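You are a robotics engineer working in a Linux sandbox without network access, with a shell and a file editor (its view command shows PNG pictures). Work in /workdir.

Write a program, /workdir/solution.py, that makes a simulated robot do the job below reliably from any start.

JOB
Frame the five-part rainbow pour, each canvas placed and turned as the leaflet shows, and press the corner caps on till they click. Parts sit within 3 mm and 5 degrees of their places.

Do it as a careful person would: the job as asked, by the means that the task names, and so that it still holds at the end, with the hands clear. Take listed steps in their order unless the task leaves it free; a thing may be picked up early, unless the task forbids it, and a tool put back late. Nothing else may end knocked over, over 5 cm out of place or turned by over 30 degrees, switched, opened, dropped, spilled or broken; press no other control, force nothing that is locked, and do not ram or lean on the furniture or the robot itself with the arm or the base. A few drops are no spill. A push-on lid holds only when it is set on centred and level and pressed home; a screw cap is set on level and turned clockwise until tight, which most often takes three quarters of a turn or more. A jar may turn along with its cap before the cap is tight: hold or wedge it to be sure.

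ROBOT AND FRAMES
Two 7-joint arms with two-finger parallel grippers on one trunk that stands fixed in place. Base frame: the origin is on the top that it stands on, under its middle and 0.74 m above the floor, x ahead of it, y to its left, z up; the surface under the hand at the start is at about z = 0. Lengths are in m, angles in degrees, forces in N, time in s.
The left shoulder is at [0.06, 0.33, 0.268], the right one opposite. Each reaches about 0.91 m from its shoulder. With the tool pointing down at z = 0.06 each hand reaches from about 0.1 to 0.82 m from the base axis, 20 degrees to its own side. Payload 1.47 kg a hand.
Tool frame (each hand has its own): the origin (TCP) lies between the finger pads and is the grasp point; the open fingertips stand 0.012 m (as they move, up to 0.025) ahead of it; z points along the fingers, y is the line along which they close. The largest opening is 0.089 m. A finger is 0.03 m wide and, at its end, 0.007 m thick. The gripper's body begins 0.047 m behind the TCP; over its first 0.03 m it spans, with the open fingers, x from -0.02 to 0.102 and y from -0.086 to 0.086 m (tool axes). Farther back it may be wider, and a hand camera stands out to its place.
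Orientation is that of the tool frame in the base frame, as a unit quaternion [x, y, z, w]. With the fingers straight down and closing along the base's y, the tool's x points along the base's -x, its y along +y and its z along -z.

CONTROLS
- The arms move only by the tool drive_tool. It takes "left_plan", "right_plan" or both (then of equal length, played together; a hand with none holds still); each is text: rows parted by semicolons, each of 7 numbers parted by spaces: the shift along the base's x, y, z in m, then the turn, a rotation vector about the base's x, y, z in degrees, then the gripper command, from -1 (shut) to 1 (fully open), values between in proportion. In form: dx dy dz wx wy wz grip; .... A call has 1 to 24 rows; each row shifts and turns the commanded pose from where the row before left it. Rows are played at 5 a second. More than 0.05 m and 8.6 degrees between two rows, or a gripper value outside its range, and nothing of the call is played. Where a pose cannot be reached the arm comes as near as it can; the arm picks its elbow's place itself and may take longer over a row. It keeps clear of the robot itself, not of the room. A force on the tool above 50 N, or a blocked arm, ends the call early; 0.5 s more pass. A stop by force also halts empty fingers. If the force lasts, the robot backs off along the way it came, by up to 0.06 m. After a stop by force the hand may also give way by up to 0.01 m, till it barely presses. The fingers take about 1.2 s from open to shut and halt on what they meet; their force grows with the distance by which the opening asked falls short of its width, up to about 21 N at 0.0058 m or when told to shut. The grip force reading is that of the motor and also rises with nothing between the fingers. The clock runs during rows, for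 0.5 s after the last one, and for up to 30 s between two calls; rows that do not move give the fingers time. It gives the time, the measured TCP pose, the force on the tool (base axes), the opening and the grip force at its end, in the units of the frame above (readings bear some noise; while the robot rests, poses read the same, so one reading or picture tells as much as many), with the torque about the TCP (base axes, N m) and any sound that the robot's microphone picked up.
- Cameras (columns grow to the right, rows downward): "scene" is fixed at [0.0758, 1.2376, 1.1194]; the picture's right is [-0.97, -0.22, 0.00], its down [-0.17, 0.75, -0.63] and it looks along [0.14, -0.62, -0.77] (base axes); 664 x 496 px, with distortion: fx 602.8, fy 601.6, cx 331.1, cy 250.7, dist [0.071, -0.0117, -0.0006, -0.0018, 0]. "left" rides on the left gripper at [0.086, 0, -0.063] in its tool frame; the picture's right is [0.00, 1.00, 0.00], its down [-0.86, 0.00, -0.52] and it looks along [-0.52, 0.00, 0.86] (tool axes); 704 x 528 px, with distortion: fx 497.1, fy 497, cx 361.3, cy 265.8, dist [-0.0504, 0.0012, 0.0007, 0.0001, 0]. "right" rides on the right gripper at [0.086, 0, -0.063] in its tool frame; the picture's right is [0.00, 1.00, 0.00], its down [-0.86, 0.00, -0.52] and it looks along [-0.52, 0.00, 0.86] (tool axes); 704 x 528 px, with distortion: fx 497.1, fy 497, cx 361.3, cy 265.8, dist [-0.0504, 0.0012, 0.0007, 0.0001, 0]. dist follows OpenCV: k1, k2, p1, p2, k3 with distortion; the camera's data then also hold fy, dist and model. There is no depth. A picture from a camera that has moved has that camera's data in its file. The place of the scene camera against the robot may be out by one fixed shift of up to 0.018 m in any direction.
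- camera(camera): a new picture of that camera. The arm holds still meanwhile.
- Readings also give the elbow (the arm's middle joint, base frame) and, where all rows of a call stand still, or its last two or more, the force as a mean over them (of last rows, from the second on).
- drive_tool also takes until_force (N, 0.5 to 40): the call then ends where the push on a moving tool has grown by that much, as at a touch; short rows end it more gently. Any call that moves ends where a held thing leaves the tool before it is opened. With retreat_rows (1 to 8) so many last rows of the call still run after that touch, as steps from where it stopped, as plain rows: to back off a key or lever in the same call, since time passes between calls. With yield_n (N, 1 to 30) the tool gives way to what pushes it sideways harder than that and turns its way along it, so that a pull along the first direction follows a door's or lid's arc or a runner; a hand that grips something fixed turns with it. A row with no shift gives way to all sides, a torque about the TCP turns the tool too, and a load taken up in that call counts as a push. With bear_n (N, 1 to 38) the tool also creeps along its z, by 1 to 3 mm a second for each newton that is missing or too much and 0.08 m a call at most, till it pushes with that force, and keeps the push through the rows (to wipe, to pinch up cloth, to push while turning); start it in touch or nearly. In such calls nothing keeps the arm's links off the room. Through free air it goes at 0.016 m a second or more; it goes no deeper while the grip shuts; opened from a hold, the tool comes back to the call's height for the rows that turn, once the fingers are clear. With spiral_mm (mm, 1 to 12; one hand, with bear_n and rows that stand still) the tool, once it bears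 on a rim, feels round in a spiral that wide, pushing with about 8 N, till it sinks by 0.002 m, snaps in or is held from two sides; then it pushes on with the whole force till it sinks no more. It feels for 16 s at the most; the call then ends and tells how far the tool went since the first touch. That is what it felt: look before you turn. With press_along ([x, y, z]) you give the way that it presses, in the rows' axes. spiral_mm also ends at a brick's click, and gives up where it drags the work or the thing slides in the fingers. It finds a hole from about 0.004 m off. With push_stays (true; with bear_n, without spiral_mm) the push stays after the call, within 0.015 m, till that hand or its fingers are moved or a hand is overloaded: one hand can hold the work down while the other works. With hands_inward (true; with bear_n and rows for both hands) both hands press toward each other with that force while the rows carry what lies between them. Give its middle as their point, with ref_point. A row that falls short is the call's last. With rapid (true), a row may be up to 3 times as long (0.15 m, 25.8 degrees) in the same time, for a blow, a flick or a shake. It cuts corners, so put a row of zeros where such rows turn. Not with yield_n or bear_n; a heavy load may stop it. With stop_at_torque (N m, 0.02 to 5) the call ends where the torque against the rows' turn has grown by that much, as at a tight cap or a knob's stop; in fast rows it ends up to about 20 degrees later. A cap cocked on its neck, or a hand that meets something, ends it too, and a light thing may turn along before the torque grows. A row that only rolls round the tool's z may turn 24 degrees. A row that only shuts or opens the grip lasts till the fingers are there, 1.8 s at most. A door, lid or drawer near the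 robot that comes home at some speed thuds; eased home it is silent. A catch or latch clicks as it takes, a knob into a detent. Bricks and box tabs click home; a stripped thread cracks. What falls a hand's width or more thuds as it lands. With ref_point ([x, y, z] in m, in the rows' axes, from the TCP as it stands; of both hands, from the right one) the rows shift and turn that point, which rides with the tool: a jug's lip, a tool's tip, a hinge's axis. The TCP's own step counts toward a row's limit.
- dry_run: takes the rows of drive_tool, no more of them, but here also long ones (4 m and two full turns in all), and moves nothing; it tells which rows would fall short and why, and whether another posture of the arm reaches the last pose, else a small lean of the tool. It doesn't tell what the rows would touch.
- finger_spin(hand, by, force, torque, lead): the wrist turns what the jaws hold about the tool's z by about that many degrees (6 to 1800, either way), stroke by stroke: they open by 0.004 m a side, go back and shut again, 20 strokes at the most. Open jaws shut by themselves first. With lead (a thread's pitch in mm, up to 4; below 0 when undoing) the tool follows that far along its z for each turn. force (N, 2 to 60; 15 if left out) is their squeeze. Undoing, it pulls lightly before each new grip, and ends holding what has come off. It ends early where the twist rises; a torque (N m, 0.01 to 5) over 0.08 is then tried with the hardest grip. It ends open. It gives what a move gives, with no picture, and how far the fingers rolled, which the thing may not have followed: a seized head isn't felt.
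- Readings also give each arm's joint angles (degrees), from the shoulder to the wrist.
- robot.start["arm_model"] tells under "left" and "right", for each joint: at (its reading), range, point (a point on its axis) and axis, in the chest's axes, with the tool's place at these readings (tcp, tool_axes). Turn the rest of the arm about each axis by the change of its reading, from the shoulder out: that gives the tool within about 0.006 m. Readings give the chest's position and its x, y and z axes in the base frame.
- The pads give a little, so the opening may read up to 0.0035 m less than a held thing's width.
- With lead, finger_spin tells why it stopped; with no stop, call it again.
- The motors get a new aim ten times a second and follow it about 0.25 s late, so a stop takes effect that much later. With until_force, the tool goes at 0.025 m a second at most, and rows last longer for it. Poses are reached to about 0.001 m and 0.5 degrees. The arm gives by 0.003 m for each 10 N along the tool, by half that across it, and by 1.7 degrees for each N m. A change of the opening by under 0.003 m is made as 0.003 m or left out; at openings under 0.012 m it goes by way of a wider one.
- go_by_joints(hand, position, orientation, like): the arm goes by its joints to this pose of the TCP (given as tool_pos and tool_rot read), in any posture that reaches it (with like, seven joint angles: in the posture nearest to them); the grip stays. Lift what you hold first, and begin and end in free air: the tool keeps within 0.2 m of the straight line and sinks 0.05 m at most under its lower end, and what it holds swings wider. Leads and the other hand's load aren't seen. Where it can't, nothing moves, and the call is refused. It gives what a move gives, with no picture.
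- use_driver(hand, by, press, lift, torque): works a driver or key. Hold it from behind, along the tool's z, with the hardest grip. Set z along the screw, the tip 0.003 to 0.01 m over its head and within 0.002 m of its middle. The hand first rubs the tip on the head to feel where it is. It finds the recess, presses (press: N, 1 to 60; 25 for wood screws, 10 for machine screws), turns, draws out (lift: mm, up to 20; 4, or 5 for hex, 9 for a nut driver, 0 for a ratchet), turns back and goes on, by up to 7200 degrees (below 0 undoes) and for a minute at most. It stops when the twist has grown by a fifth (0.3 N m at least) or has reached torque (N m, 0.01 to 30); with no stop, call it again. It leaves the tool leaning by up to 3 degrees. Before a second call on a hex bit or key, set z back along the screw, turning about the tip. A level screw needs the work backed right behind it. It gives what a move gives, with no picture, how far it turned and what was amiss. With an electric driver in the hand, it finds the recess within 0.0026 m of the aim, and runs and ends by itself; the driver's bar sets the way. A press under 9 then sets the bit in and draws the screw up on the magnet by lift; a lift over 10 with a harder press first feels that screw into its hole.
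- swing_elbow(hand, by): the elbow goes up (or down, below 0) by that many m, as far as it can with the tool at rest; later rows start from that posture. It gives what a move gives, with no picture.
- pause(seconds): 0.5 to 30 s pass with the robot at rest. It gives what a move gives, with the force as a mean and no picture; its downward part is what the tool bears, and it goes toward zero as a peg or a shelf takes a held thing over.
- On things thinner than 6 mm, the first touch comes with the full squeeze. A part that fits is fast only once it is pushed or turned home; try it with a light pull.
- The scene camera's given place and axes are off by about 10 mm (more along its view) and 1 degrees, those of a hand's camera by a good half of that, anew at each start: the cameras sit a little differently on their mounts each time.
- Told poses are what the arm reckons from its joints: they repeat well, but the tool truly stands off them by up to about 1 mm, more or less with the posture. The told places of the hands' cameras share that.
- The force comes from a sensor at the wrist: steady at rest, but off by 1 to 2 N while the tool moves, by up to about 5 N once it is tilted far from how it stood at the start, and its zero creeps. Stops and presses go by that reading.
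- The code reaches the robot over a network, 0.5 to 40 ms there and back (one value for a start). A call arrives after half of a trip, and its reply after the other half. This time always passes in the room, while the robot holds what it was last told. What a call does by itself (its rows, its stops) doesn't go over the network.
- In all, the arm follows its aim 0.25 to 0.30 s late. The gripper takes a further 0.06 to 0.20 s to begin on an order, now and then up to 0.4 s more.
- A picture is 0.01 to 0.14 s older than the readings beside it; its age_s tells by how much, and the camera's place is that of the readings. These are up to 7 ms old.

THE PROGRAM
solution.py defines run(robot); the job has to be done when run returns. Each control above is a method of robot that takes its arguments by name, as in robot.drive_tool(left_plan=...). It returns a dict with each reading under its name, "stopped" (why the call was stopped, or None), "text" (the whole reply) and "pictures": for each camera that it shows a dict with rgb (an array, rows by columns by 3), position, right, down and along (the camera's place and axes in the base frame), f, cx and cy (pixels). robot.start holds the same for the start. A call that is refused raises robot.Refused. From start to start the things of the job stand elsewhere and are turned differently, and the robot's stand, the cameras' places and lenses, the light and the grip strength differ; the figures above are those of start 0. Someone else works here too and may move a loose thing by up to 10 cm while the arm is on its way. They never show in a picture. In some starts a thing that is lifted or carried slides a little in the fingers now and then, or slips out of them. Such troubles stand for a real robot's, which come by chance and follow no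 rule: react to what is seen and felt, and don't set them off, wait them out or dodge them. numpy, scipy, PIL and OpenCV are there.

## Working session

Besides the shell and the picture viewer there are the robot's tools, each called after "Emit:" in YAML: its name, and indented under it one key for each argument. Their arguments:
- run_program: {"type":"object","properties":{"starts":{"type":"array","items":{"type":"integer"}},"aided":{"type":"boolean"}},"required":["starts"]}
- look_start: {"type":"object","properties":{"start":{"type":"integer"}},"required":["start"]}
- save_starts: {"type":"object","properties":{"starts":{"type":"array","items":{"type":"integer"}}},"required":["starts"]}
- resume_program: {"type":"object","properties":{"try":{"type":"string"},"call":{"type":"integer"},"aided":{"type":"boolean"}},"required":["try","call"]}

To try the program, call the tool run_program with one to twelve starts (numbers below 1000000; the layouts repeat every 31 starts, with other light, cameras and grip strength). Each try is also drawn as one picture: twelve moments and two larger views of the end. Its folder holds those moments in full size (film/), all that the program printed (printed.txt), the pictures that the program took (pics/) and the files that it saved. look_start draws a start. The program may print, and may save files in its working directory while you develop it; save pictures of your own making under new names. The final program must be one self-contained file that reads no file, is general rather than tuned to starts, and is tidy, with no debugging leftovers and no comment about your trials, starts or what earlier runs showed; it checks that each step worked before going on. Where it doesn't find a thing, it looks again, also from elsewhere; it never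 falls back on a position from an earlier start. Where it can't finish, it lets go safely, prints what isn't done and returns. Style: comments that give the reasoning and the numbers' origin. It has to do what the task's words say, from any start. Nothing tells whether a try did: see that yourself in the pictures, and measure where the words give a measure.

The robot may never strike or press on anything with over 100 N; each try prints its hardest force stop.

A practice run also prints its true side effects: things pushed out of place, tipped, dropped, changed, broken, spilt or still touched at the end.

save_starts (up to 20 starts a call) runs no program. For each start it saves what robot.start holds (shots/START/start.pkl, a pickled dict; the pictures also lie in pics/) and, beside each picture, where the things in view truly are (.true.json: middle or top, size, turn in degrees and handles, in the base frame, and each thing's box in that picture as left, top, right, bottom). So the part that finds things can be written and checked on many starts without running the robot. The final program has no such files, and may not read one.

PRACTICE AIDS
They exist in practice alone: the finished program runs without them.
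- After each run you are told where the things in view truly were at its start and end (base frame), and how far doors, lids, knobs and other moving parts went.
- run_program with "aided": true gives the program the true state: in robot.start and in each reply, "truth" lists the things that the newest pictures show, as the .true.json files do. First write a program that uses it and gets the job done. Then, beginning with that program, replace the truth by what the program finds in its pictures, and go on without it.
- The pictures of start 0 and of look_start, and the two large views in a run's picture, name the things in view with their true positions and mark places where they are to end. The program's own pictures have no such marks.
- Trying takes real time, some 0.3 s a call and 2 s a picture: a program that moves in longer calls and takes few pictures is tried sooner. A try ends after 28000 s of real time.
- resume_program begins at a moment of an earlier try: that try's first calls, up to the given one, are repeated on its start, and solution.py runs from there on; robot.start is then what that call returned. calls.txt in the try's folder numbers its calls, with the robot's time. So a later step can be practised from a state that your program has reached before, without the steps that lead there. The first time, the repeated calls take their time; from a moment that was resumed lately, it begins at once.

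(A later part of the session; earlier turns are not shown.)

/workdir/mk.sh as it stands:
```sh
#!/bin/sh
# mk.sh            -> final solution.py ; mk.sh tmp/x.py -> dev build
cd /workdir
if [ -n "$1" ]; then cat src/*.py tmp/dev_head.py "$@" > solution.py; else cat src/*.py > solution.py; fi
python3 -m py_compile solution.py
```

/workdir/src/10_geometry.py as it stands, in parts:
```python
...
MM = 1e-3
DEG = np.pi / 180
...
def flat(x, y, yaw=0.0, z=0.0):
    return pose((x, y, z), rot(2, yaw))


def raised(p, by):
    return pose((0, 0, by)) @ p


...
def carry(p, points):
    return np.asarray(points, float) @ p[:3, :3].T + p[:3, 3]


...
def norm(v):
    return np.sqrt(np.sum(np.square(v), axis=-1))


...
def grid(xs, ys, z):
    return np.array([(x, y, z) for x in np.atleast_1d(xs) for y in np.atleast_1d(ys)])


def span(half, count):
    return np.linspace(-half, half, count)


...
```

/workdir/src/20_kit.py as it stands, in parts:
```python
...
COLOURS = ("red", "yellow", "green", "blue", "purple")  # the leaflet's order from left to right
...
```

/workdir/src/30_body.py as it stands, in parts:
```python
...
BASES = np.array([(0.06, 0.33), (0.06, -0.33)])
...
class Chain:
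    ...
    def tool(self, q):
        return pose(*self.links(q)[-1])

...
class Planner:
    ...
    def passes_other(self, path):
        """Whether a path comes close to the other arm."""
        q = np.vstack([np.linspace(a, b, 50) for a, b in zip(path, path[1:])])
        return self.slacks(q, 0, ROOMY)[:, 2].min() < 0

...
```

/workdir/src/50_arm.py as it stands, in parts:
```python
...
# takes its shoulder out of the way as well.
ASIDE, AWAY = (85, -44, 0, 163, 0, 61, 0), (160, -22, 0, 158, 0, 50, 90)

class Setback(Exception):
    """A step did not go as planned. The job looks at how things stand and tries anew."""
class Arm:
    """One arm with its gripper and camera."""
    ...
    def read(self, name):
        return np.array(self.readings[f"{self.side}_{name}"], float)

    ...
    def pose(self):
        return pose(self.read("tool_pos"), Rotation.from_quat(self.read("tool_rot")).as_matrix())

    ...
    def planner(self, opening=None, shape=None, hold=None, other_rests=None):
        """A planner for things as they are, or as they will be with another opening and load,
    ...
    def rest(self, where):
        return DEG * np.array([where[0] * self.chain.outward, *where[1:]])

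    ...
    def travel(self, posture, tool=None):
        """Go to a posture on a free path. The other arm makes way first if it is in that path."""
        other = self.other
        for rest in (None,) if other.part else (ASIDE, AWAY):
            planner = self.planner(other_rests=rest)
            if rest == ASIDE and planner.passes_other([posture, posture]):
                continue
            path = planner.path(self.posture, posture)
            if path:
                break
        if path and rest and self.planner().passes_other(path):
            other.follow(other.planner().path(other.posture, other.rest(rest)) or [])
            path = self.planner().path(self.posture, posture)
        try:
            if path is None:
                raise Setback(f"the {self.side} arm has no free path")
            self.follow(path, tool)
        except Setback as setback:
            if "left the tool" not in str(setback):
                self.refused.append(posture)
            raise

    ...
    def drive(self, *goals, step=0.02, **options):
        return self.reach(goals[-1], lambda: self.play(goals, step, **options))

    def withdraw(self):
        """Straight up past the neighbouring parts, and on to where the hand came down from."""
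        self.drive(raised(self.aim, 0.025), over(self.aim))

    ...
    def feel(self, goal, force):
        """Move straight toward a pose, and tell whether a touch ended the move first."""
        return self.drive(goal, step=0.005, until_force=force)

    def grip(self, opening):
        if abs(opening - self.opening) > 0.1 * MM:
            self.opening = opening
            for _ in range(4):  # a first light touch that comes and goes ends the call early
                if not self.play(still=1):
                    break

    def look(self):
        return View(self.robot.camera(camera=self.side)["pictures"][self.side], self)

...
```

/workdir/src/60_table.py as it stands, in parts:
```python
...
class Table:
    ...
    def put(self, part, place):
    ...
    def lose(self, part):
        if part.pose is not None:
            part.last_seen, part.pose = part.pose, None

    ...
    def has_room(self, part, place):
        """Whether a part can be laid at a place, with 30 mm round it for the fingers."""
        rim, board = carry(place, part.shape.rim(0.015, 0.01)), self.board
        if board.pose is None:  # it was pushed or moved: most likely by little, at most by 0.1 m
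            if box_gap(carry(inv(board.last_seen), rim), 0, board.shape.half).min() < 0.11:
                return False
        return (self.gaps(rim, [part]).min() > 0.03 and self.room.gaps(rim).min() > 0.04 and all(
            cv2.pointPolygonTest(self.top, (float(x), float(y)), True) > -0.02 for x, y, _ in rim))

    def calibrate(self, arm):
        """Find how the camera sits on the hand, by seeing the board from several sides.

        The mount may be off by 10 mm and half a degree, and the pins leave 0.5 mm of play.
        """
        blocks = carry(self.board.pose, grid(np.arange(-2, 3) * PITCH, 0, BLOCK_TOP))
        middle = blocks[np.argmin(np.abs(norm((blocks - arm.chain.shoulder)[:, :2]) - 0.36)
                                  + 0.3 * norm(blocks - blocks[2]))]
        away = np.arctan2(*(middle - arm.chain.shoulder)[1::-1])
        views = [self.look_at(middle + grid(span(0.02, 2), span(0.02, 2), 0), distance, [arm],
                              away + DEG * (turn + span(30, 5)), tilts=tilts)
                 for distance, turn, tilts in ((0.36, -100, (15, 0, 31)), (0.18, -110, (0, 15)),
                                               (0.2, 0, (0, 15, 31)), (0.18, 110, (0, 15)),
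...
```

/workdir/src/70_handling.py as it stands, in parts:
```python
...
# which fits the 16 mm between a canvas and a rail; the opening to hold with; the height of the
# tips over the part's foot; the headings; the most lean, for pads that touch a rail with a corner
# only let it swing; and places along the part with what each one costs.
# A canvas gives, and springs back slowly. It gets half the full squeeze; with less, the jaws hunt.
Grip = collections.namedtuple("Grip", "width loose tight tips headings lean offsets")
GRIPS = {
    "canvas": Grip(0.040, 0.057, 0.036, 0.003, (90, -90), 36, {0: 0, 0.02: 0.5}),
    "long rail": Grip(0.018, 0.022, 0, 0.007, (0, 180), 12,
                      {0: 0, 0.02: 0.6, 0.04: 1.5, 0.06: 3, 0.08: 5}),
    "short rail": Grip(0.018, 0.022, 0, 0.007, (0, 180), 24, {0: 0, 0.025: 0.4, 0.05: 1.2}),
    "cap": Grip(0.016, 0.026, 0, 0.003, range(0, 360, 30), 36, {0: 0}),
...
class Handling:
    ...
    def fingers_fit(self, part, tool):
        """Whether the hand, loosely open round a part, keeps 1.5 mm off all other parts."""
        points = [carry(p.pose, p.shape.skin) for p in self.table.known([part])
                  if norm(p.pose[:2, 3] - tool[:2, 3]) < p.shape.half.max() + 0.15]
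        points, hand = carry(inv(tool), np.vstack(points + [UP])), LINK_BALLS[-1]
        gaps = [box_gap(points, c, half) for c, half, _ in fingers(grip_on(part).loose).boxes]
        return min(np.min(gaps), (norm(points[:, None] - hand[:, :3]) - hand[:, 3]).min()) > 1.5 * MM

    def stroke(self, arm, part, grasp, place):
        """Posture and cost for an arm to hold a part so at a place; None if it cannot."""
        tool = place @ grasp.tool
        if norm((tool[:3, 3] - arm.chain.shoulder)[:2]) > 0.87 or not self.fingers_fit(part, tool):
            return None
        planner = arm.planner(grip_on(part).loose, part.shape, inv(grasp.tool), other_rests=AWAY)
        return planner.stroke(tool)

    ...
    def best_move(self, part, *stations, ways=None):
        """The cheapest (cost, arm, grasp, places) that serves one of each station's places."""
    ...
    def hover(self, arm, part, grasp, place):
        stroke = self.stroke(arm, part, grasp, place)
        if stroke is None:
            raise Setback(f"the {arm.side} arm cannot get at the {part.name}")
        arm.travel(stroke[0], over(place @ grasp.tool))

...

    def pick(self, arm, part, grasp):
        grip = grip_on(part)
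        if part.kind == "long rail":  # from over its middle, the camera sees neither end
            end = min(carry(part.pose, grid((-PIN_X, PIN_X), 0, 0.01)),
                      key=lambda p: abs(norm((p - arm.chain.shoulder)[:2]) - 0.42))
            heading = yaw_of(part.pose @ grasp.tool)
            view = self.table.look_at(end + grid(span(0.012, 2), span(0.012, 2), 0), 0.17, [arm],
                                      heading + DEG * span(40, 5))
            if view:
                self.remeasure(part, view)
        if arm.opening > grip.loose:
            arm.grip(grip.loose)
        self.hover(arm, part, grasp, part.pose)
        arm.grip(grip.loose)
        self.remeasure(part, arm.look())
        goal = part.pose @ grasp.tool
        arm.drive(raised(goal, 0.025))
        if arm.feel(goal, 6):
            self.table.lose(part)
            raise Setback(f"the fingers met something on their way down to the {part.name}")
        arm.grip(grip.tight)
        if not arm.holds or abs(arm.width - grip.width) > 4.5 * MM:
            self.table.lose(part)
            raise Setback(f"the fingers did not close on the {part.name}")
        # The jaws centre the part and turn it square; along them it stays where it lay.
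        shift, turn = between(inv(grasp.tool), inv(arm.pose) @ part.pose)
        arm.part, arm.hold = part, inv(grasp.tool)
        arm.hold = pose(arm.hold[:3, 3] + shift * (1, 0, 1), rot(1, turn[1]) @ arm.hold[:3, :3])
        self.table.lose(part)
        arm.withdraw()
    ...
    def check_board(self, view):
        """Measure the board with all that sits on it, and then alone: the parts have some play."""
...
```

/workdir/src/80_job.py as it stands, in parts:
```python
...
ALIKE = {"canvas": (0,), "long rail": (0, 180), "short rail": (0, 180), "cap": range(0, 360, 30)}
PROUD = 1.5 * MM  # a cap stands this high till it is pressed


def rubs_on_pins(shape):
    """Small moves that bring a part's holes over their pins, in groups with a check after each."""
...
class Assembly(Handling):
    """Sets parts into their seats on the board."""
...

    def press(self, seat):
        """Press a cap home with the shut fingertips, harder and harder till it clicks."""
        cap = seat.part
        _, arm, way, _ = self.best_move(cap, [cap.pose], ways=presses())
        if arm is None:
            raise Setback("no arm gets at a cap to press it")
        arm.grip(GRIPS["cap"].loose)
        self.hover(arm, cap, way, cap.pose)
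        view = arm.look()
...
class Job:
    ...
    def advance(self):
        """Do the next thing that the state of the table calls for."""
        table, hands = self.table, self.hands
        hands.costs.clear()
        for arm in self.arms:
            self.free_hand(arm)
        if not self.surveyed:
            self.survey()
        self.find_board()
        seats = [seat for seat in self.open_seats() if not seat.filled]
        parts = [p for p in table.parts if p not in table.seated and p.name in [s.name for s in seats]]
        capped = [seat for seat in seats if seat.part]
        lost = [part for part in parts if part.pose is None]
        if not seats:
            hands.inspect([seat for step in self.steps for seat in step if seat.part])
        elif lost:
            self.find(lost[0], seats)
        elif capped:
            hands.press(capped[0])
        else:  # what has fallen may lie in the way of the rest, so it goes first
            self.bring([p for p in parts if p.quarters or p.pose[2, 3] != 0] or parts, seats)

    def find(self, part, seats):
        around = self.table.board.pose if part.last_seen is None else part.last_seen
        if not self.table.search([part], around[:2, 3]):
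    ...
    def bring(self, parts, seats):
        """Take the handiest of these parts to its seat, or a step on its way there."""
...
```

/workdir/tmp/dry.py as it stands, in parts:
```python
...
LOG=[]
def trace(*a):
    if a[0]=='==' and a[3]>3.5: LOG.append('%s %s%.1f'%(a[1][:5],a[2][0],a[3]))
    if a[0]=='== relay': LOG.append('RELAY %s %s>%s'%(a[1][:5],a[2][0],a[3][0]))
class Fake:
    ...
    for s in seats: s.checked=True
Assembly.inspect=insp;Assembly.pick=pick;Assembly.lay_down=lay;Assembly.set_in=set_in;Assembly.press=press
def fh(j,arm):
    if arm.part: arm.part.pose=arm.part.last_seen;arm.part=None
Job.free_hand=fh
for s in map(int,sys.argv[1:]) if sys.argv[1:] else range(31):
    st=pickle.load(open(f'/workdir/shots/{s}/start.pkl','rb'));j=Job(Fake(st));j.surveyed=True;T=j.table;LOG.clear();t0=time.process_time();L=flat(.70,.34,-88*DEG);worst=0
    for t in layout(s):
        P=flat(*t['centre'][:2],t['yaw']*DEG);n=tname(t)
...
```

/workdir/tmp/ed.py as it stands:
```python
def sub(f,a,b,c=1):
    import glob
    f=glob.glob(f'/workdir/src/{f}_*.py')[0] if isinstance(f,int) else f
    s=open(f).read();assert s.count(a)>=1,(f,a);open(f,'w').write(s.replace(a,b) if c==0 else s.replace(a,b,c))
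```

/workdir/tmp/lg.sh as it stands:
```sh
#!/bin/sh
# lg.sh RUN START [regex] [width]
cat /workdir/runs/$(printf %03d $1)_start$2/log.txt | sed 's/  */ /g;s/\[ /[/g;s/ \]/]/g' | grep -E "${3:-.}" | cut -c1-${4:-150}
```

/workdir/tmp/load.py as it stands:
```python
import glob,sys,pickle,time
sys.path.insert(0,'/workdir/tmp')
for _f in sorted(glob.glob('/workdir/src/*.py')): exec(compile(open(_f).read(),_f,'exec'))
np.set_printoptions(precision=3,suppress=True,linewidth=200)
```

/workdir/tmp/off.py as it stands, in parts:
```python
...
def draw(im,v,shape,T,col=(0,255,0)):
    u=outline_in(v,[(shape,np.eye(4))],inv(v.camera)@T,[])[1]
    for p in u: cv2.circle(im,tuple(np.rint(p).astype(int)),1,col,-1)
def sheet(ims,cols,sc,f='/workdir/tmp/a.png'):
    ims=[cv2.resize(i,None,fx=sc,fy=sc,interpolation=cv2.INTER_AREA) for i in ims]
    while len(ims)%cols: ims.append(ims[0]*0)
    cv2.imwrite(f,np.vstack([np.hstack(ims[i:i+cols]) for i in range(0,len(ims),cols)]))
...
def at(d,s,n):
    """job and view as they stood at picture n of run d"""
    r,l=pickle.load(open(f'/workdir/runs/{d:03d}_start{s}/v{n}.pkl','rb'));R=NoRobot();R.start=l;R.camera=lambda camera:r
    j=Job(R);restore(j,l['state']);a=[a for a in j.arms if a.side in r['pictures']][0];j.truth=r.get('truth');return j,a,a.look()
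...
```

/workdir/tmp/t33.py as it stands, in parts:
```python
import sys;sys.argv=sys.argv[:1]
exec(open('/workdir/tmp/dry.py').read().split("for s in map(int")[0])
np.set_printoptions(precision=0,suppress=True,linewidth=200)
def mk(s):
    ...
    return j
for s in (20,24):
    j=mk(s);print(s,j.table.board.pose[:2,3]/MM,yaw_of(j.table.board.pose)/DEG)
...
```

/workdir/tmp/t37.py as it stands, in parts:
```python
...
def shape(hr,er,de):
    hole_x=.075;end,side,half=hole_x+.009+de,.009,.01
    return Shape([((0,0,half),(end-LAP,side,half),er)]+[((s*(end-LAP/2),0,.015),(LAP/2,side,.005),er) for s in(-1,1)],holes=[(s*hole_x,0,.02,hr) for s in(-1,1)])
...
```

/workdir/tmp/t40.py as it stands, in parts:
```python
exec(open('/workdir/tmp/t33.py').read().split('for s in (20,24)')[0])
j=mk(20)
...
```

```bash
cd /workdir; grep -c "REFUSED.*-85. *-44" runs/02[5-9]*/log.txt runs/031*/log.txt | tr '\n' ' '; echo; tail -n 3 runs/029_start20/moves.txt | cut -c1-100; tail -n 3 runs/028_start11/moves.txt | cut -c1-100; tmp/lg.sh 31 24 "hold|slid|==|Setb|down" 90 | sed -n '/v73 ==/,/v109 ==/p' | cut -c1-70 | head -40; grep -n "0.576\|0.575" runs/031_start24/moves.txt | head -4 | cut -c1-100
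```

```text
runs/025_start0/log.txt:0 runs/025_start11/log.txt:0 runs/025_start20/log.txt:0 runs/025_start8/log.txt:0 runs/026_start11/log.txt:0 runs/027_start11/log.txt:0 runs/028_start11/log.txt:0 runs/028_start20/log.txt:0 runs/028_start24/log.txt:0 runs/028_start8/log.txt:0 runs/029_start11/log.txt:0 runs/029_start20/log.txt:0 runs/029_start24/log.txt:1 runs/029_start8/log.txt:0 runs/031_start20/log.txt:0 runs/031_start24/log.txt:10 
251 368.1 go_by l [0.3587, 0.2458, 0.097] w 0.0217 g 0.1 F [-0.6, -1.2, 0.5]  
253 370.9 go_by l [0.0814, 0.5761, 0.1699] w 0.0217 g 0.0 F [-0.7, -0.9, 0.3]  
254 371.7 go_by r [0.0816, -0.5764, 0.1699] w 0.0572 g 0.1 F [-0.2, -0.3, 0.4]  
452 638.1 go_by l [0.3986, 0.368, 0.1722] w 0.026 g 0.2 F [0.4, 0.0, 0.5]  
453 640.3 go_by l [0.0812, 0.5767, 0.1698] w 0.026 g 0.1 F [0.4, 0.0, 0.7]  
454 641.1 go_by r [0.0816, -0.5764, 0.1705] w 0.0264 g 0.1 F [0.0, 0.5, -0.3]  
 v73 == long rail left 0.22 0.00
 v76 hold 0.99 [-0. -0.02 -0.19 0. 0.1 -0.19]
 v77 hold 1.00 [0. 0.05 -0.04 0. 0.03 -0.05]
 v77 down [0.01 0.04 0.31]
 v78 == long rail right 4.85 1.50
 v81 hold 0.85 [0. 0.4 0.14 0. -0.02 -0.06]
 v81 slid 0.86 [-0.08 0.43 -3.2 0. -3.55 -0.08]
 v82 hold 0.87 [0. 0.11 0.02 0. -0.01 -0.08]
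 v83 hold 0.96 [0. 0.14 -0.05 0. -0.02 -0.06]
 v83 down [-0.64 -0.19 10.35]
Setback: the long rail does not go down into its place
Setback: left arm: it fell short of its aim
 v84 hold 0.64 [-0. 0.26 0.21 0. -0.11 0.19]
 v84 slid 1.00 [0.01 0.12 0.22 0. -2.97 -0.13]
 v84 == long rail right 4.55 1.50
 v87 hold 0.94 [0. 0.55 0.14 0. -0.03 -0.04]
 v88 hold 0.95 [0. 0.1 0.03 0. -0.03 -0.09]
 v89 hold 1.00 [0. 0.25 -0.19 0. 0.09 -0.2]
 v90 hold 1.00 [0. 0.1 -0.09 0. 0.04 -0.11]
 v90 down [0.03 -0.4 0.16]
 v94 == short rail right 0.26 0.00
 v96 hold 0.83 [-0.22 0.48 0.05 0. 0.02 -0.08]
 v96 slid 0.91 [0.18 0.53 2.8 0. 2.6 -0.11]
 v97 hold 0.96 [0. 0.21 0.04 0. 0.03 -0.18]
 v97 down [0.01 0.1 0.79]
 v98 == short rail left 4.41 1.35
 v100 hold 1.00 [-0.45 0.05 -0.06 0.02 0.04 -0.2]
 v101 hold 0.78 [-0.1 0.08 -0.13 0.01 0.04 -0.09]
 v101 slid 0.85 [-0.67 -0. 3.31 0. 3.79 -0.01]
Setback: the short rail does not go between the long ones
 v102 hold 0.96 [-0.03 -0.04 0.6 -0. -0.17 0.04]
 v102 == short rail left 4.28 1.75
 v104 hold 1.00 [-0.01 0.07 0.03 0.02 0.03 -0.17]
 v105 hold 1.00 [0.03 0.05 -0.08 0.01 0.02 -0.06]
 v105 down [-0.13 -0.43 0.24]
 v109 == cap right 0.07 0.00
25:46 60.7 go_by l [0.0812, 0.5761, 0.1698] w 0.0889 g 0.1 F [0.1, 0.3, 0.4]  
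28:50 67.1 go_by l [0.0817, 0.5762, 0.17] w 0.0889 g 0.1 F [0.1, 0.3, 0.3]  
31:55 73.9 go_by l [0.0818, 0.5763, 0.1701] w 0.0889 g 0.0 F [0.1, 0.3, 0.2]  
37:66 89.1 go_by r [0.5764, -0.2126, 0.4324] w 0.0889 g 0.1 F [0.5, -0.2, -0.1]  
```

```bash
cd /workdir && python3 - <<'E'
exec(open('tmp/ed.py').read())
sub(50,'''            if rest == ASIDE and planner.passes_other([posture, posture]):
                continue
            path = planner.path(self.posture, posture)
            if path:
                break
        if path and rest and self.planner().passes_other(path):
''','''            if rest == ASIDE and any(planner.passes_other([q, q]) for q in (self.posture, posture)):
                continue
            path = planner.path(self.posture, posture)
            if path:
                break
        resting = rest is None or np.abs(other.posture - other.rest(rest)).max() < 8 * DEG
        if path and not resting and self.planner().passes_other(path):
''')
sub(50,'(160, -22, 0, 158, 0, 50, 90)','(154, -22, 0, 158, 0, 50, 90)')
sub(70,'''(0, 180), 12,
                      {0: 0, 0.02: 0.6, 0.04: 1.5, 0.06: 3, 0.08: 5}),''','''(0, 180), 12, {0: 0, 0.02: 1.5, 0.04: 8}),''')
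sub(70,'''# tips over the part's foot; the headings; the most lean, for pads that touch a rail with a corner
# only let it swing; and places along the part with what each one costs.
''','''# tips over the part's foot; the headings; the most lean; and places along the part with what each
# one costs. A rail that is held off its middle, or with a corner of the pads, is apt to swing.
''')
sub(60,'''        return (self.gaps(rim, [part]).min() > 0.03 and self.room.gaps(rim).min() > 0.04 and all(
            cv2.pointPolygonTest(self.top, (float(x), float(y)), True) > -0.02 for x, y, _ in rim))
''','''        return (self.gaps(rim, [part]).min() > 0.03 and self.room.gaps(rim).min() > 0.04
                and self.on_top(rim))

    def on_top(self, points):
        return all(cv2.pointPolygonTest(self.top, (float(x), float(y)), True) > -0.02
                   for x, y, _ in points)

    def slides_freely(self, shift):
        """Whether the board keeps 8 mm off all else along a shift, or as much as it has now."""
        rim = carry(self.board.pose, self.board.shape.rim(0.01, 0.005))
        rims = np.linspace(rim, rim + shift, 2 + int(norm(shift) / 0.01))
        gaps = np.array([(self.gaps(rim, [self.board, *self.seated]).min(), self.room.gaps(rim).min())
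                         for rim in rims])
        return np.all(gaps >= np.minimum(gaps[0], 0.008)) and self.on_top(rims[-1])
''')
sub(80,'''    def press(self, seat):''','''    def make_room(self, seats):
        """If these seats lie too close to the robot for a hand, slide the frame off by as little
        as will do, holding it by the middle canvas. Tells whether it did."""
        table, board = self.table, self.table.board
        places = np.array([(board.pose @ seat.pose)[:2, 3] for seat in seats])
        shifts = grid(np.arange(0, 0.24, 0.01), span(0.12, 25), 0)
        apart = norm((shifts[:, None, :2] + places)[:, :, None] - CROWDED[:, :2])
        lack = np.maximum(CROWDED[:, 2] - apart, 0).max((1, 2)) + 0.05 * norm(shifts)
        better = [k for k in np.argsort(lack) if lack[k] < lack[np.argmin(norm(shifts))] - 0.012]
        shift = next((shifts[k] for k in better if table.slides_freely(shifts[k])), None)
        handle = next((part for part in table.seated if part.colour == COLOURS[2]), None)
        if shift is None or handle is None:
            return False
        _, arm, grasp, _ = self.best_move(handle, [handle.pose], [pose(shift) @ handle.pose])
        if arm is None:
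            return False
        trace("== slide", arm.side, shift / MM, _, grasp.cost)
        arm.grip(GRIPS["canvas"].loose)
        self.hover(arm, handle, grasp, handle.pose)
        self.check_board(arm.look())
        self.close_on(arm, handle, grasp)
        try:
            arm.drive(pose(shift) @ arm.aim, step=0.005, until_force=20)
        finally:
            table.put(board, flat(*(arm.pose - handle.pose @ grasp.tool)[:2, 3]) @ board.pose)
            arm.grip(GRIPS["canvas"].loose)
        arm.withdraw()
        self.check_board(arm.look())
        return True

    def press(self, seat):''')
sub(80,'''PROUD = 1.5 * MM  # a cap stands this high till it is pressed
''','''PROUD = 1.5 * MM  # a cap stands this high till it is pressed
# Circles (x, y, radius) round the arms' columns and the mast in which no hand can stand upright.
CROWDED = np.array([(*BASES[0], 0.155), (*BASES[1], 0.155), (0, 0, 0.125)])
''')
sub(70,'''        goal = part.pose @ grasp.tool
        arm.drive(raised(goal, 0.025))
        if arm.feel(goal, 6):
            self.table.lose(part)
            raise Setback(f"the fingers met something on their way down to the {part.name}")
        arm.grip(grip.tight)
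        if not''','''        self.close_on(arm, part, grasp)
        if not''')
sub(70,'''    def pick(self, arm, part, grasp):''','''    def close_on(self, arm, part, grasp):
        goal = part.pose @ grasp.tool
        arm.drive(raised(goal, 0.025))
        if arm.feel(goal, 6):
            self.table.lose(self.table.board if part in self.table.seated else part)
            raise Setback(f"the fingers met something on their way down to the {part.name}")
        arm.grip(GRIPS[part.kind].tight)

    def pick(self, arm, part, grasp):''')
sub(80,'''        elif capped:
            hands.press(capped[0])
        else:  # what has fallen may lie in the way of the rest, so it goes first
            self.bring([p for p in parts if p.quarters or p.pose[2, 3] != 0] or parts, seats)
''','''        elif capped:
            hands.press(capped[0])
        else:  # what has fallen may lie in the way of the rest, so it goes first
            fallen = [part for part in parts if part.quarters or part.pose[2, 3] != 0]
            if fallen or not hands.make_room(seats):
                self.bring(fallen or parts, seats)
''')
sub('tmp/dry.py','Assembly.inspect=insp;','''Assembly.inspect=insp
Assembly.check_board=lambda h,v:None;Arm.look=lambda a:None;Arm.grip=lambda a,w:None;Arm.withdraw=lambda a:None
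def co(h,arm,p,g): arm.aim=p.pose@g.tool
Assembly.close_on=co
def dr(a,g,**k): a.readings[a.side+'_tool_pos']=g[:3,3]
Arm.drive=dr
''')
sub('tmp/dry.py',"    if a[0]=='== relay'","    if a[0]=='== slide': LOG.append('SLIDE %s %d,%d'%(a[1][0],*a[2][:2]))\n    if a[0]=='==' and a[1][:4]=='long' and a[4]>0: LOG.append('longoff%.1f'%a[4])\n    if a[0]=='== relay'")
sub(80,'shift / MM, _, grasp.cost','shift / MM, grasp.cost')
E
(python3 tmp/dry.py 0 2 4 6 8 10 12 14 16 18 20 22 24 26 28 30 > tmp/d0.txt 2>&1 & python3 tmp/dry.py 1 3 5 7 9 11 13 15 17 19 21 23 25 27 29 > tmp/d1.txt 2>&1; wait); sort -n tmp/d0.txt tmp/d1.txt | grep -v "/[0-9] $" | cut -c1-170
```

```text
0 cpu6/1 flip
1 cpu14/3 flip, short l5.7, press l3.3/0.0 r0.20, flip
2 cpu14/4 press l3.6/0.3 r0.20
3 cpu14/3 press l3.3/0.0 r0.20, flip
4 cpu18/3 long  l3.6, flip, RELAY short r>l, SLIDE r 20,0, press l3.2/0.0 r0.16, flip
5 cpu14/4 short r3.8, press l3.3/0.0 r0.18, flip
6 cpu14/3 yello l4.1, flip, long  l3.6, flip, press l3.2/0.0 r0.16, flip
8 cpu14/3 yello l4.1, flip, press l3.3/0.0 r0.18, flip
9 cpu15/3 press l3.3/0.0 r0.18, flip
10 cpu16/3 long  l4.5, flip, press l3.2/0.0 r0.16, flip
11 cpu32/8 long  r5.1, longoff2.7, cap l5.0, press l4.7/0.3 r0.12, flip
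13 cpu12/3 short l3.6, flip, press l3.3/0.3 r0.20
14 cpu17/4 short l5.0, flip, press l3.3/0.0 r0.19, flip
15 cpu33/7 yello l4.0, flip, long  l5.7, flip, press l4.6/0.3 r0.12, flip
16 cpu17/4 yello l4.0, flip, long  l3.5, flip, press l3.2/0.0 r0.15, flip
17 cpu9/2 yello r3.9, flip
18 cpu18/4 yello l4.0, flip, long  r5.4, longoff1.5, SLIDE r 20,0, press l3.3/0.0 r0.16, flip
19 cpu14/3 press l3.3/0.0 r0.18, flip
20 cpu26/5 red c l3.5, flip, green r6.5, long  l11.2, longoff4.2, flip, short l3.8, press l3.2/0.0 r0.16, flip
21 cpu10/3 press l3.3/0.0 r0.19, flip
22 cpu15/3 press l2.6/0.3 r0.21
23 cpu13/3 red c l3.8, press l3.3/0.0 r0.16, flip
24 cpu28/3 RELAY yello l>l, long  r6.1, longoff2.7, short l4.4, SLIDE r 130,-69, press l3.4/0.0 r0.16, flip
25 cpu27/6 longoff1.5, short l5.2, press l3.4/0.0 r0.13, flip
26 cpu13/3 long  l3.9, flip, RELAY cap r>l, press l3.2/0.0 r0.18, flip
27 cpu12/2 long  l5.1, flip, press l3.2/0.0 r0.16, flip
30 cpu17/2 green l6.2, flip, long  l5.0, flip, press l3.3/0.0 r0.20, flip
```

```bash
cd /workdir && cat > tmp/t42.py <<'E'
exec(open('/workdir/tmp/t33.py').read().split('for s in (20,24)')[0])
for s,k in ((20,1),(11,3),(30,1)):
    j=mk(s);T=j.table
    for st in j.steps[:k]:
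        for seat in st:
            p=[p for p in T.parts if p.name==seat.name and p not in T.seated][0];T.seated[p]=seat.pose;seat.part=p
    T.put(T.board,T.board.pose);seats=j.steps[k];board=T.board
    places = np.array([(board.pose @ seat.pose)[:2, 3] for seat in seats])
    shifts = grid(np.arange(0, 0.24, 0.01), span(0.12, 25), 0)
    apart = norm((shifts[:, None, :2] + places)[:, :, None] - CROWDED[:, :2])
    lack = np.maximum(CROWDED[:, 2] - apart, 0).max((1, 2)) + 0.05 * norm(shifts)
    better = [k for k in np.argsort(lack) if lack[k] < lack[np.argmin(norm(shifts))] - 0.012]
    shift = next((shifts[k] for k in better if T.slides_freely(shifts[k])), None)
    h=T.parts[2];print(s,lack[12],len(better),shift/MM,j.hands.best_move(h,[h.pose])[0],j.hands.best_move(h,[h.pose],[pose(shift)@h.pose])[0])
E
python3 tmp/t42.py
```

```text
20 0.05890204319464411 562 [ 20. -60.   0.] 1.7162255229425631 inf
11 0.039114475620554506 541 [30. 30.  0.] 0.8084559712269104 inf
30 0.026997900510312173 574 [ 20. -30.   0.] 1.0874128202614084 inf
```

```bash
cd /workdir && python3 - <<'E'
exec(open('tmp/ed.py').read())
sub(70,'''        if norm((tool[:3, 3] - arm.chain.shoulder)[:2]) > 0.87 or not self.fingers_fit(part, tool):
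''','''        among = part.pose @ grasp.tool if part in self.table.seated else tool  # these move as one
        if norm((tool[:3, 3] - arm.chain.shoulder)[:2]) > 0.87 or not self.fingers_fit(part, among):
''')
E
(python3 tmp/dry.py 20 24 30 > tmp/d0.txt 2>&1 & python3 tmp/dry.py 11 15 25 > tmp/d1.txt 2>&1; wait); sort -n tmp/d0.txt tmp/d1.txt | cut -c1-190; ./mk.sh tmp/e_job.py
```

```text
11 cpu23/6 long  r5.1, longoff2.7, SLIDE l 30,30, cap l5.3, press l3.2/0.0 r0.16, flip
15 cpu27/5 yello l4.0, flip, SLIDE r 0,-19, long  r5.3, longoff1.5, SLIDE r 40,30, press l3.2/0.0 r0.16, flip
20 cpu28/5 red c l3.5, flip, green r6.5, SLIDE l 20,-60, long  l4.5, flip, short l3.9, SLIDE r 20,20, press l3.2/0.0 r0.16, flip
24 cpu30/4 RELAY yello l>l, long  r6.1, longoff2.7, short l4.4, SLIDE r 130,-69, press l3.4/0.0 r0.16, flip
25 cpu22/5 longoff1.5, short l5.2, SLIDE r 20,10, press l3.2/0.0 r0.15, flip
30 cpu10/2 green l6.2, flip, SLIDE l 20,-30, SETBACK no arm gets at the long rail or its place, SETBACK no arm gets at the long rail or its place, SETBACK no arm gets at the long rail or its
```

Emit:
run_program:
  starts: [20,24,11,15]
  aided: true

```text
start 20: the program ran to its end; ended at 1496 s after 1063 calls; force stops 0; side effects: none; picture: runs/032_start20/film.png
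truly, at the start (base frame, m): frame backboard middle [0.216, 0.277, 0.02], turned -91.0 degrees; red mini canvas middle [0.189, -0.05, 0.008], turned 104.0 degrees; yellow mini canvas middle [0.151, 0.74, 0.008], turned -123.0 degrees; green mini canvas middle [0.038, -0.122, 0.008], turned 115.0 degrees; blue mini canvas middle [0.242, 0.613, 0.008], turned -57.0 degrees; purple mini canvas middle [0.394, 0.521, 0.008], turned -19.0 degrees; long frame rail middle [0.359, 0.247, 0.01], turned -86.0 degrees; short frame rail middle [0.204, 0.52, 0.01], turned 7.0 degrees; long frame rail middle [0.417, 0.245, 0.01], turned -93.0 degrees; short frame rail middle [0.15, -0.244, 0.01], turned -4.0 degrees; corner cap middle [0.311, -0.001, 0.008], turned 154.0 degrees; corner cap middle [0.406, -0.004, 0.008], turned 150.0 degrees; corner cap middle [0.336, -0.117, 0.008], turned -44.0 degrees; corner cap middle [0.289, -0.048, 0.008], turned 40.0 degrees; frame leaflet middle [0.604, 0.196, 0.133], turned -78.0 degrees
truly, at the end (base frame, m): frame backboard middle [0.224, 0.298, 0.02], turned -113.0 degrees; red mini canvas middle [0.276, 0.423, 0.019], turned -112.0 degrees; yellow mini canvas middle [0.25, 0.361, 0.019], turned -113.0 degrees; green mini canvas middle [0.223, 0.298, 0.019], turned -113.0 degrees; blue mini canvas middle [0.197, 0.235, 0.019], turned -113.0 degrees; purple mini canvas middle [0.171, 0.172, 0.019], turned -113.0 degrees; long frame rail middle [0.293, 0.269, 0.021], turned 67.0 degrees; short frame rail middle [0.152, 0.126, 0.021], turned -23.0 degrees; long frame rail middle [0.154, 0.326, 0.021], turned -112.0 degrees; short frame rail middle [0.295, 0.47, 0.021], turned -22.0 degrees; corner cap middle [0.222, 0.097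, 0.039], turned 147.0 degrees; corner cap middle [0.226, 0.499, 0.039], turned 70.0 degrees; corner cap middle [0.364, 0.441, 0.039], turned 175.0 degrees
Setback: the short rail is no longer where it was
Setback: left arm: stopped (left hand): the held thing left the tool; the commanded pose is now the measured o
Setback: the short rail is no longer where it was
Setback: the short rail is no longer where it was
Setback: the short rail is no longer where it was
Not done: short rail, cap, cap, cap, cap cpu 157

start 24: the program ran to its end; ended at 884 s after 635 calls; force stops 0; side effects: none; picture: runs/032_start24/film.png
truly, at the start (base frame, m): frame backboard middle [0.18, 0.17, 0.02], turned -4.0 degrees; red mini canvas middle [0.288, -0.094, 0.008], turned -89.0 degrees; yellow mini canvas middle [0.182, 0.376, 0.008], turned -48.0 degrees; green mini canvas middle [0.304, -0.277, 0.008], turned -100.0 degrees; blue mini canvas middle [0.393, 0.494, 0.008], turned -86.0 degrees; purple mini canvas middle [0.4, 0.353, 0.008], turned 120.0 degrees; long frame rail middle [0.425, 0.082, 0.01], turned -89.0 degrees; short frame rail middle [0.179, 0.553, 0.01], turned -54.0 degrees; long frame rail middle [0.518, 0.199, 0.01], turned -90.0 degrees; short frame rail middle [0.478, -0.207, 0.01], turned -15.0 degrees; corner cap middle [0.475, -0.365, 0.008], turned -140.0 degrees; corner cap middle [0.481, -0.124, 0.008], turned 68.0 degrees; corner cap middle [0.416, -0.326, 0.008], turned -6.0 degrees; corner cap middle [0.041, -0.109, 0.008], turned 26.0 degrees; frame leaflet middle [0.697, 0.117, 0.133], turned -88.0 degrees
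truly, at the end (base frame, m): frame backboard middle [0.18, 0.17, 0.02], turned -4.0 degrees; red mini canvas middle [0.044, 0.18, 0.019], turned -4.0 degrees; yellow mini canvas middle [0.112, 0.175, 0.019], turned -4.0 degrees; green mini canvas middle [0.18, 0.17, 0.019], turned -4.0 degrees; blue mini canvas middle [0.248, 0.166, 0.019], turned -4.0 degrees; purple mini canvas middle [0.315, 0.161, 0.019], turned -4.0 degrees; long frame rail middle [0.185, 0.246, 0.021], turned 176.0 degrees; short frame rail middle [-0.006, 0.183, 0.021], turned 86.0 degrees; long frame rail middle [0.174, 0.095, 0.021], turned -4.0 degrees; short frame rail middle [0.366, 0.157, 0.021], turned -94.0 degrees; corner cap middle [0.475, -0.365, 0.008], turned -140.0 degrees; corner cap middle [0.481, -0.124, 0.008], turned 68.0 degrees; corner cap middle [0.416, -0.326, 0.008], turned -6.0 degrees; corner cap middle [0.041, -0.109, 0.008], turned 26.0 degrees
                       out=out,
                       weights=wgt)
    slices_having_nans = np.isnan(arr[-1, ...])
                                  ~~~^^^^^^^^^
IndexError: index -1 is out of bounds for axis 0 with size 0 cpu 104

start 11: the program ran to its end; ended at 741 s after 522 calls; force stops 0; side effects: none; picture: runs/032_start11/film.png
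truly, at the start (base frame, m): frame backboard middle [0.235, 0.231, 0.02], turned -85.0 degrees; yellow mini canvas middle [0.348, 0.725, 0.008], turned -78.0 degrees; green mini canvas middle [0.406, -0.024, 0.008], turned -164.0 degrees; blue mini canvas middle [0.351, 0.609, 0.008], turned 108.0 degrees; purple mini canvas middle [0.543, 0.568, 0.008], turned -45.0 degrees; long frame rail middle [0.368, 0.242, 0.01], turned -89.0 degrees; short frame rail middle [0.163, 0.563, 0.01], turned -4.0 degrees; long frame rail middle [0.437, 0.309, 0.01], turned -86.0 degrees; corner cap middle [0.08, 0.02, 0.008], turned 118.0 degrees; corner cap middle [0.498, -0.051, 0.008], turned 179.0 degrees; corner cap middle [0.474, 0.031, 0.008], turned 10.0 degrees; frame leaflet middle [0.614, 0.224, 0.133], turned -93.0 degrees; masking tape middle [0.67, -0.31, 0.013], turned -70.0 degrees
truly, at the end (base frame, m): frame backboard middle [0.418, 0.377, 0.02], turned -51.0 degrees; red mini canvas middle [0.332, 0.483, 0.019], turned -50.0 degrees; yellow mini canvas middle [0.374, 0.43, 0.019], turned -51.0 degrees; green mini canvas middle [0.418, 0.377, 0.019], turned -51.0 degrees; long frame rail middle [0.36, 0.329, 0.021], turned -51.0 degrees; long frame rail middle [0.476, 0.425, 0.021], turned -51.0 degrees; short frame rail middle [0.3, 0.521, 0.021], turned -140.0 degrees; corner cap middle [0.242, 0.474, 0.039], turned 155.0 degrees; corner cap middle [0.358, 0.569, 0.039], turned -24.0 degrees
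Setback: left arm: stopped (left hand): the held thing left the tool; the commanded pose is now the measured o
Setback: the short rail is no longer where it was
Setback: the short rail is no longer where it was
Setback: the short rail is no longer where it was
Setback: the short rail is no longer where it was
Not done: short rail, cap, cap, cap, cap cpu 74

start 15: the program ran to its end; ended at 925 s after 624 calls; force stops 0; side effects: none; picture: runs/032_start15/film.png
truly, at the start (base frame, m): frame backboard middle [0.216, 0.21, 0.02], turned -94.0 degrees; red mini canvas middle [0.358, -0.213, 0.008], turned 121.0 degrees; yellow mini canvas middle [0.207, 0.517, 0.008], turned 124.0 degrees; green mini canvas middle [0.377, -0.116, 0.008], turned -100.0 degrees; blue mini canvas middle [0.212, 0.646, 0.008], turned 37.0 degrees; purple mini canvas middle [0.374, 0.666, 0.008], turned -47.0 degrees; long frame rail middle [0.405, 0.175, 0.01], turned -81.0 degrees; short frame rail middle [0.432, 0.465, 0.01], turned 14.0 degrees; long frame rail middle [0.505, 0.216, 0.01], turned -89.0 degrees; short frame rail middle [0.188, -0.054, 0.01], turned 6.0 degrees; corner cap middle [0.473, -0.213, 0.008], turned -154.0 degrees; corner cap middle [0.376, -0.056, 0.008], turned 98.0 degrees; corner cap middle [0.452, -0.049, 0.008], turned -70.0 degrees; corner cap middle [0.103, -0.15, 0.008], turned 76.0 degrees; frame leaflet middle [0.669, 0.319, 0.133], turned -96.0 degrees
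truly, at the end (base frame, m): frame backboard middle [0.208, 0.259, 0.02], turned -119.0 degrees; red mini canvas middle [0.274, 0.377, 0.019], turned -119.0 degrees; yellow mini canvas middle [0.24, 0.318, 0.019], turned -119.0 degrees; green mini canvas middle [0.207, 0.259, 0.019], turned -119.0 degrees; blue mini canvas middle [0.174, 0.2, 0.019], turned -119.0 degrees; purple mini canvas middle [0.141, 0.14, 0.019], turned -119.0 degrees; long frame rail middle [0.273, 0.222, 0.021], turned 61.0 degrees; short frame rail middle [0.117, 0.097, 0.021], turned -29.0 degrees; long frame rail middle [0.142, 0.296, 0.021], turned -119.0 degrees; short frame rail middle [0.298, 0.421, 0.021], turned -29.0 degrees; corner cap middle [0.182, 0.06, 0.039], turned 18.0 degrees; corner cap middle [0.364, 0.385, 0.039], turned 150.0 degrees; corner cap middle [0.052, 0.134, 0.039], turned -153.0 degrees; corner cap middle [0.233, 0.458, 0.039], turned 74.0 degrees
Setback: no arm gets at the short rail
Setback: no arm gets at the short rail
Setback: no arm gets at the short rail
Setback: no arm gets at the short rail
Setback: no arm gets at the short rail
Not done: short rail, cap, cap, cap, cap cpu 102
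```

```bash
cd /workdir; for s in 20 11 15; do tmp/lg.sh 32 $s "slide|Setb|examined" 80 | uniq | head -12; echo; done; tmp/lg.sh 32 24 "slide|Setb|File" 80 | head
```

```text
Setback: the green canvas does not go down into its place
 v47 == slide left [20. -60. 0.] 1.40
Setback: the long rail does not go down into its place
Setback: the long rail is no longer where it was
 v61 examined 0.82 0 [299.82 625.46 -1.83] 134.92 0.59
Setback: the long rail does not go down into its place
Setback: the short rail does not go between the long ones
 v110 == slide right [30. 10. 0.] 0.50
Setback: the short rail is not seen to sit in its place
 v142 examined 0.82 2 [254.54 416.83 11.28] 178.77 3.84
Setback: the short rail is no longer where it was
 v147 examined 0.83 2 [254.29 418.03 11.36] 178.90 0.28

 v65 == slide left [30. 30. 0.] 0.90
Setback: the short rail is not seen to sit in its place
 v97 examined 0.89 2 [245.4 445.35 10.29] -174.41 2.53
Setback: left arm: it fell short of its aim
Setback: left arm: stopped (left hand): the held thing left the tool; the comman
 v102 examined 0.38 3 [420.18 498.21 20.2] 129.20 5.24
 v105 examined 0.19 1 [394.21 285.57 11.1] 129.32 2.54
 v109 examined 0.60 1 [298.48 521.09 11.11] -140.50 5.07
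Setback: the short rail is no longer where it was
 v114 examined 0.59 3 [295.88 518.72 10.5] 39.60 1.81
Setback: the short rail is no longer where it was
 v119 examined 0.57 0 [299.92 519.93 11.99] 39.71 0.69

 v38 == slide right [0. -20. 0.] 0.50
Setback: the fingers did not close on the short rail
 v62 examined 0.95 0 [214.19 -106.77 -0.15] -174.09 0.29
 v69 == slide right [40. 30. 0.] 0.00
Setback: the short rail is not seen to sit in its place
 v101 examined 1.00 2 [267.08 403.85 10.87] -4.18 0.98
Setback: left arm: stopped (left hand): the held thing left the tool; the comman
 v106 examined 0.49 0 [293.85 422.66 -4.64] -28.92 7.97
 v108 examined 0.30 1 [91.31 210.02 11.55] 60.78 6.70
 v111 examined 0.44 3 [227.76 146. 4.9] 60.61 1.78
 v114 examined 0.42 2 [225.96 138.46 10.95] -119.37 0.78
 v117 examined 0.49 3 [90.48 100.52 -15.1] 150.91 15.05

Setback: the long rail does not go down into its place
Setback: the long rail does not go down into its place
 v85 == slide right [130. -70. 0.] 0.00
Setback: the fingers met something on their way down to the green canvas
Setback: the board or the leaflet is not to be found
 File "solution.py", line 2161, in run
 File "solution.py", line 2081, in run
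 File "solution.py", line 2155, in adv
 File "solution.py", line 2007, in advance
 File "solution.py", line 1993, in find_board
```

```bash
cd /workdir && for s in 20 11 15; do tmp/lg.sh 32 $s "seat short" 80 | tail -n 5; done; cat > tmp/t41.py <<'E'
import sys;sys.path.insert(0,'/workdir/tmp')
exec(open('/workdir/tmp/off.py').read())
ims=[]
for n in (91,92,93):
    j,a,v=at(32,11,n)
    p=max([p for p in j.table.parts if p.kind=='short rail'],key=lambda p:p.pose[1,3])
    im=v.rgb[...,::-1].copy();draw(im,v,p.shape,p.pose);ims.append(im)
sheet(ims,3,.75)
E
python3 tmp/t41.py
```

```text
 v107 seat short rail 0.75 [0.83 0.21 -0.34 0. 0. -0.15]
 v110 seat short rail 0.92 [-0.51 0.12 -0.07 -0.55 -0.13 -0.28]
 v110 seat short rail 0.93 [-0.48 0.24 0.15 0.88 0.16 -0.12]
 v135 seat short rail 0.37 [0.1 0.14 0.08 -0.17 0.15 -0.06]
 v138 seat short rail 0.35 [-0.31 -0.24 0.11 -1.02 0.07 -0.1]
 v62 seat short rail 0.77 [0.23 -0.02 -0.17 0. 0. -0.01]
 v65 seat short rail 0.96 [0.05 -0.2 -0.28 -0.89 -0.25 -0.27]
 v65 seat short rail 0.95 [0.12 0.08 -0.13 0.63 0.16 -0.11]
 v90 seat short rail 0.49 [-0.67 0.17 -0.11 0.71 -0.25 -0.08]
 v93 seat short rail 0.35 [0.26 0.11 0.08 0.14 0.08 0.05]
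 v66 seat short rail 0.79 [-0.02 0.12 0.06 0. 0. 0.1]
 v69 seat short rail 0.96 [0.21 0.11 -0.05 0.41 -0.07 -0.01]
 v69 seat short rail 0.93 [0.28 0.16 -0.42 0.04 0.15 -0.05]
 v94 seat short rail 0.50 [0.01 0.14 -0.24 -0.17 -0.04 0.08]
 v97 seat short rail 0.40 [-0.02 0.01 -0.06 -0.04 -0.07 0.09]
```

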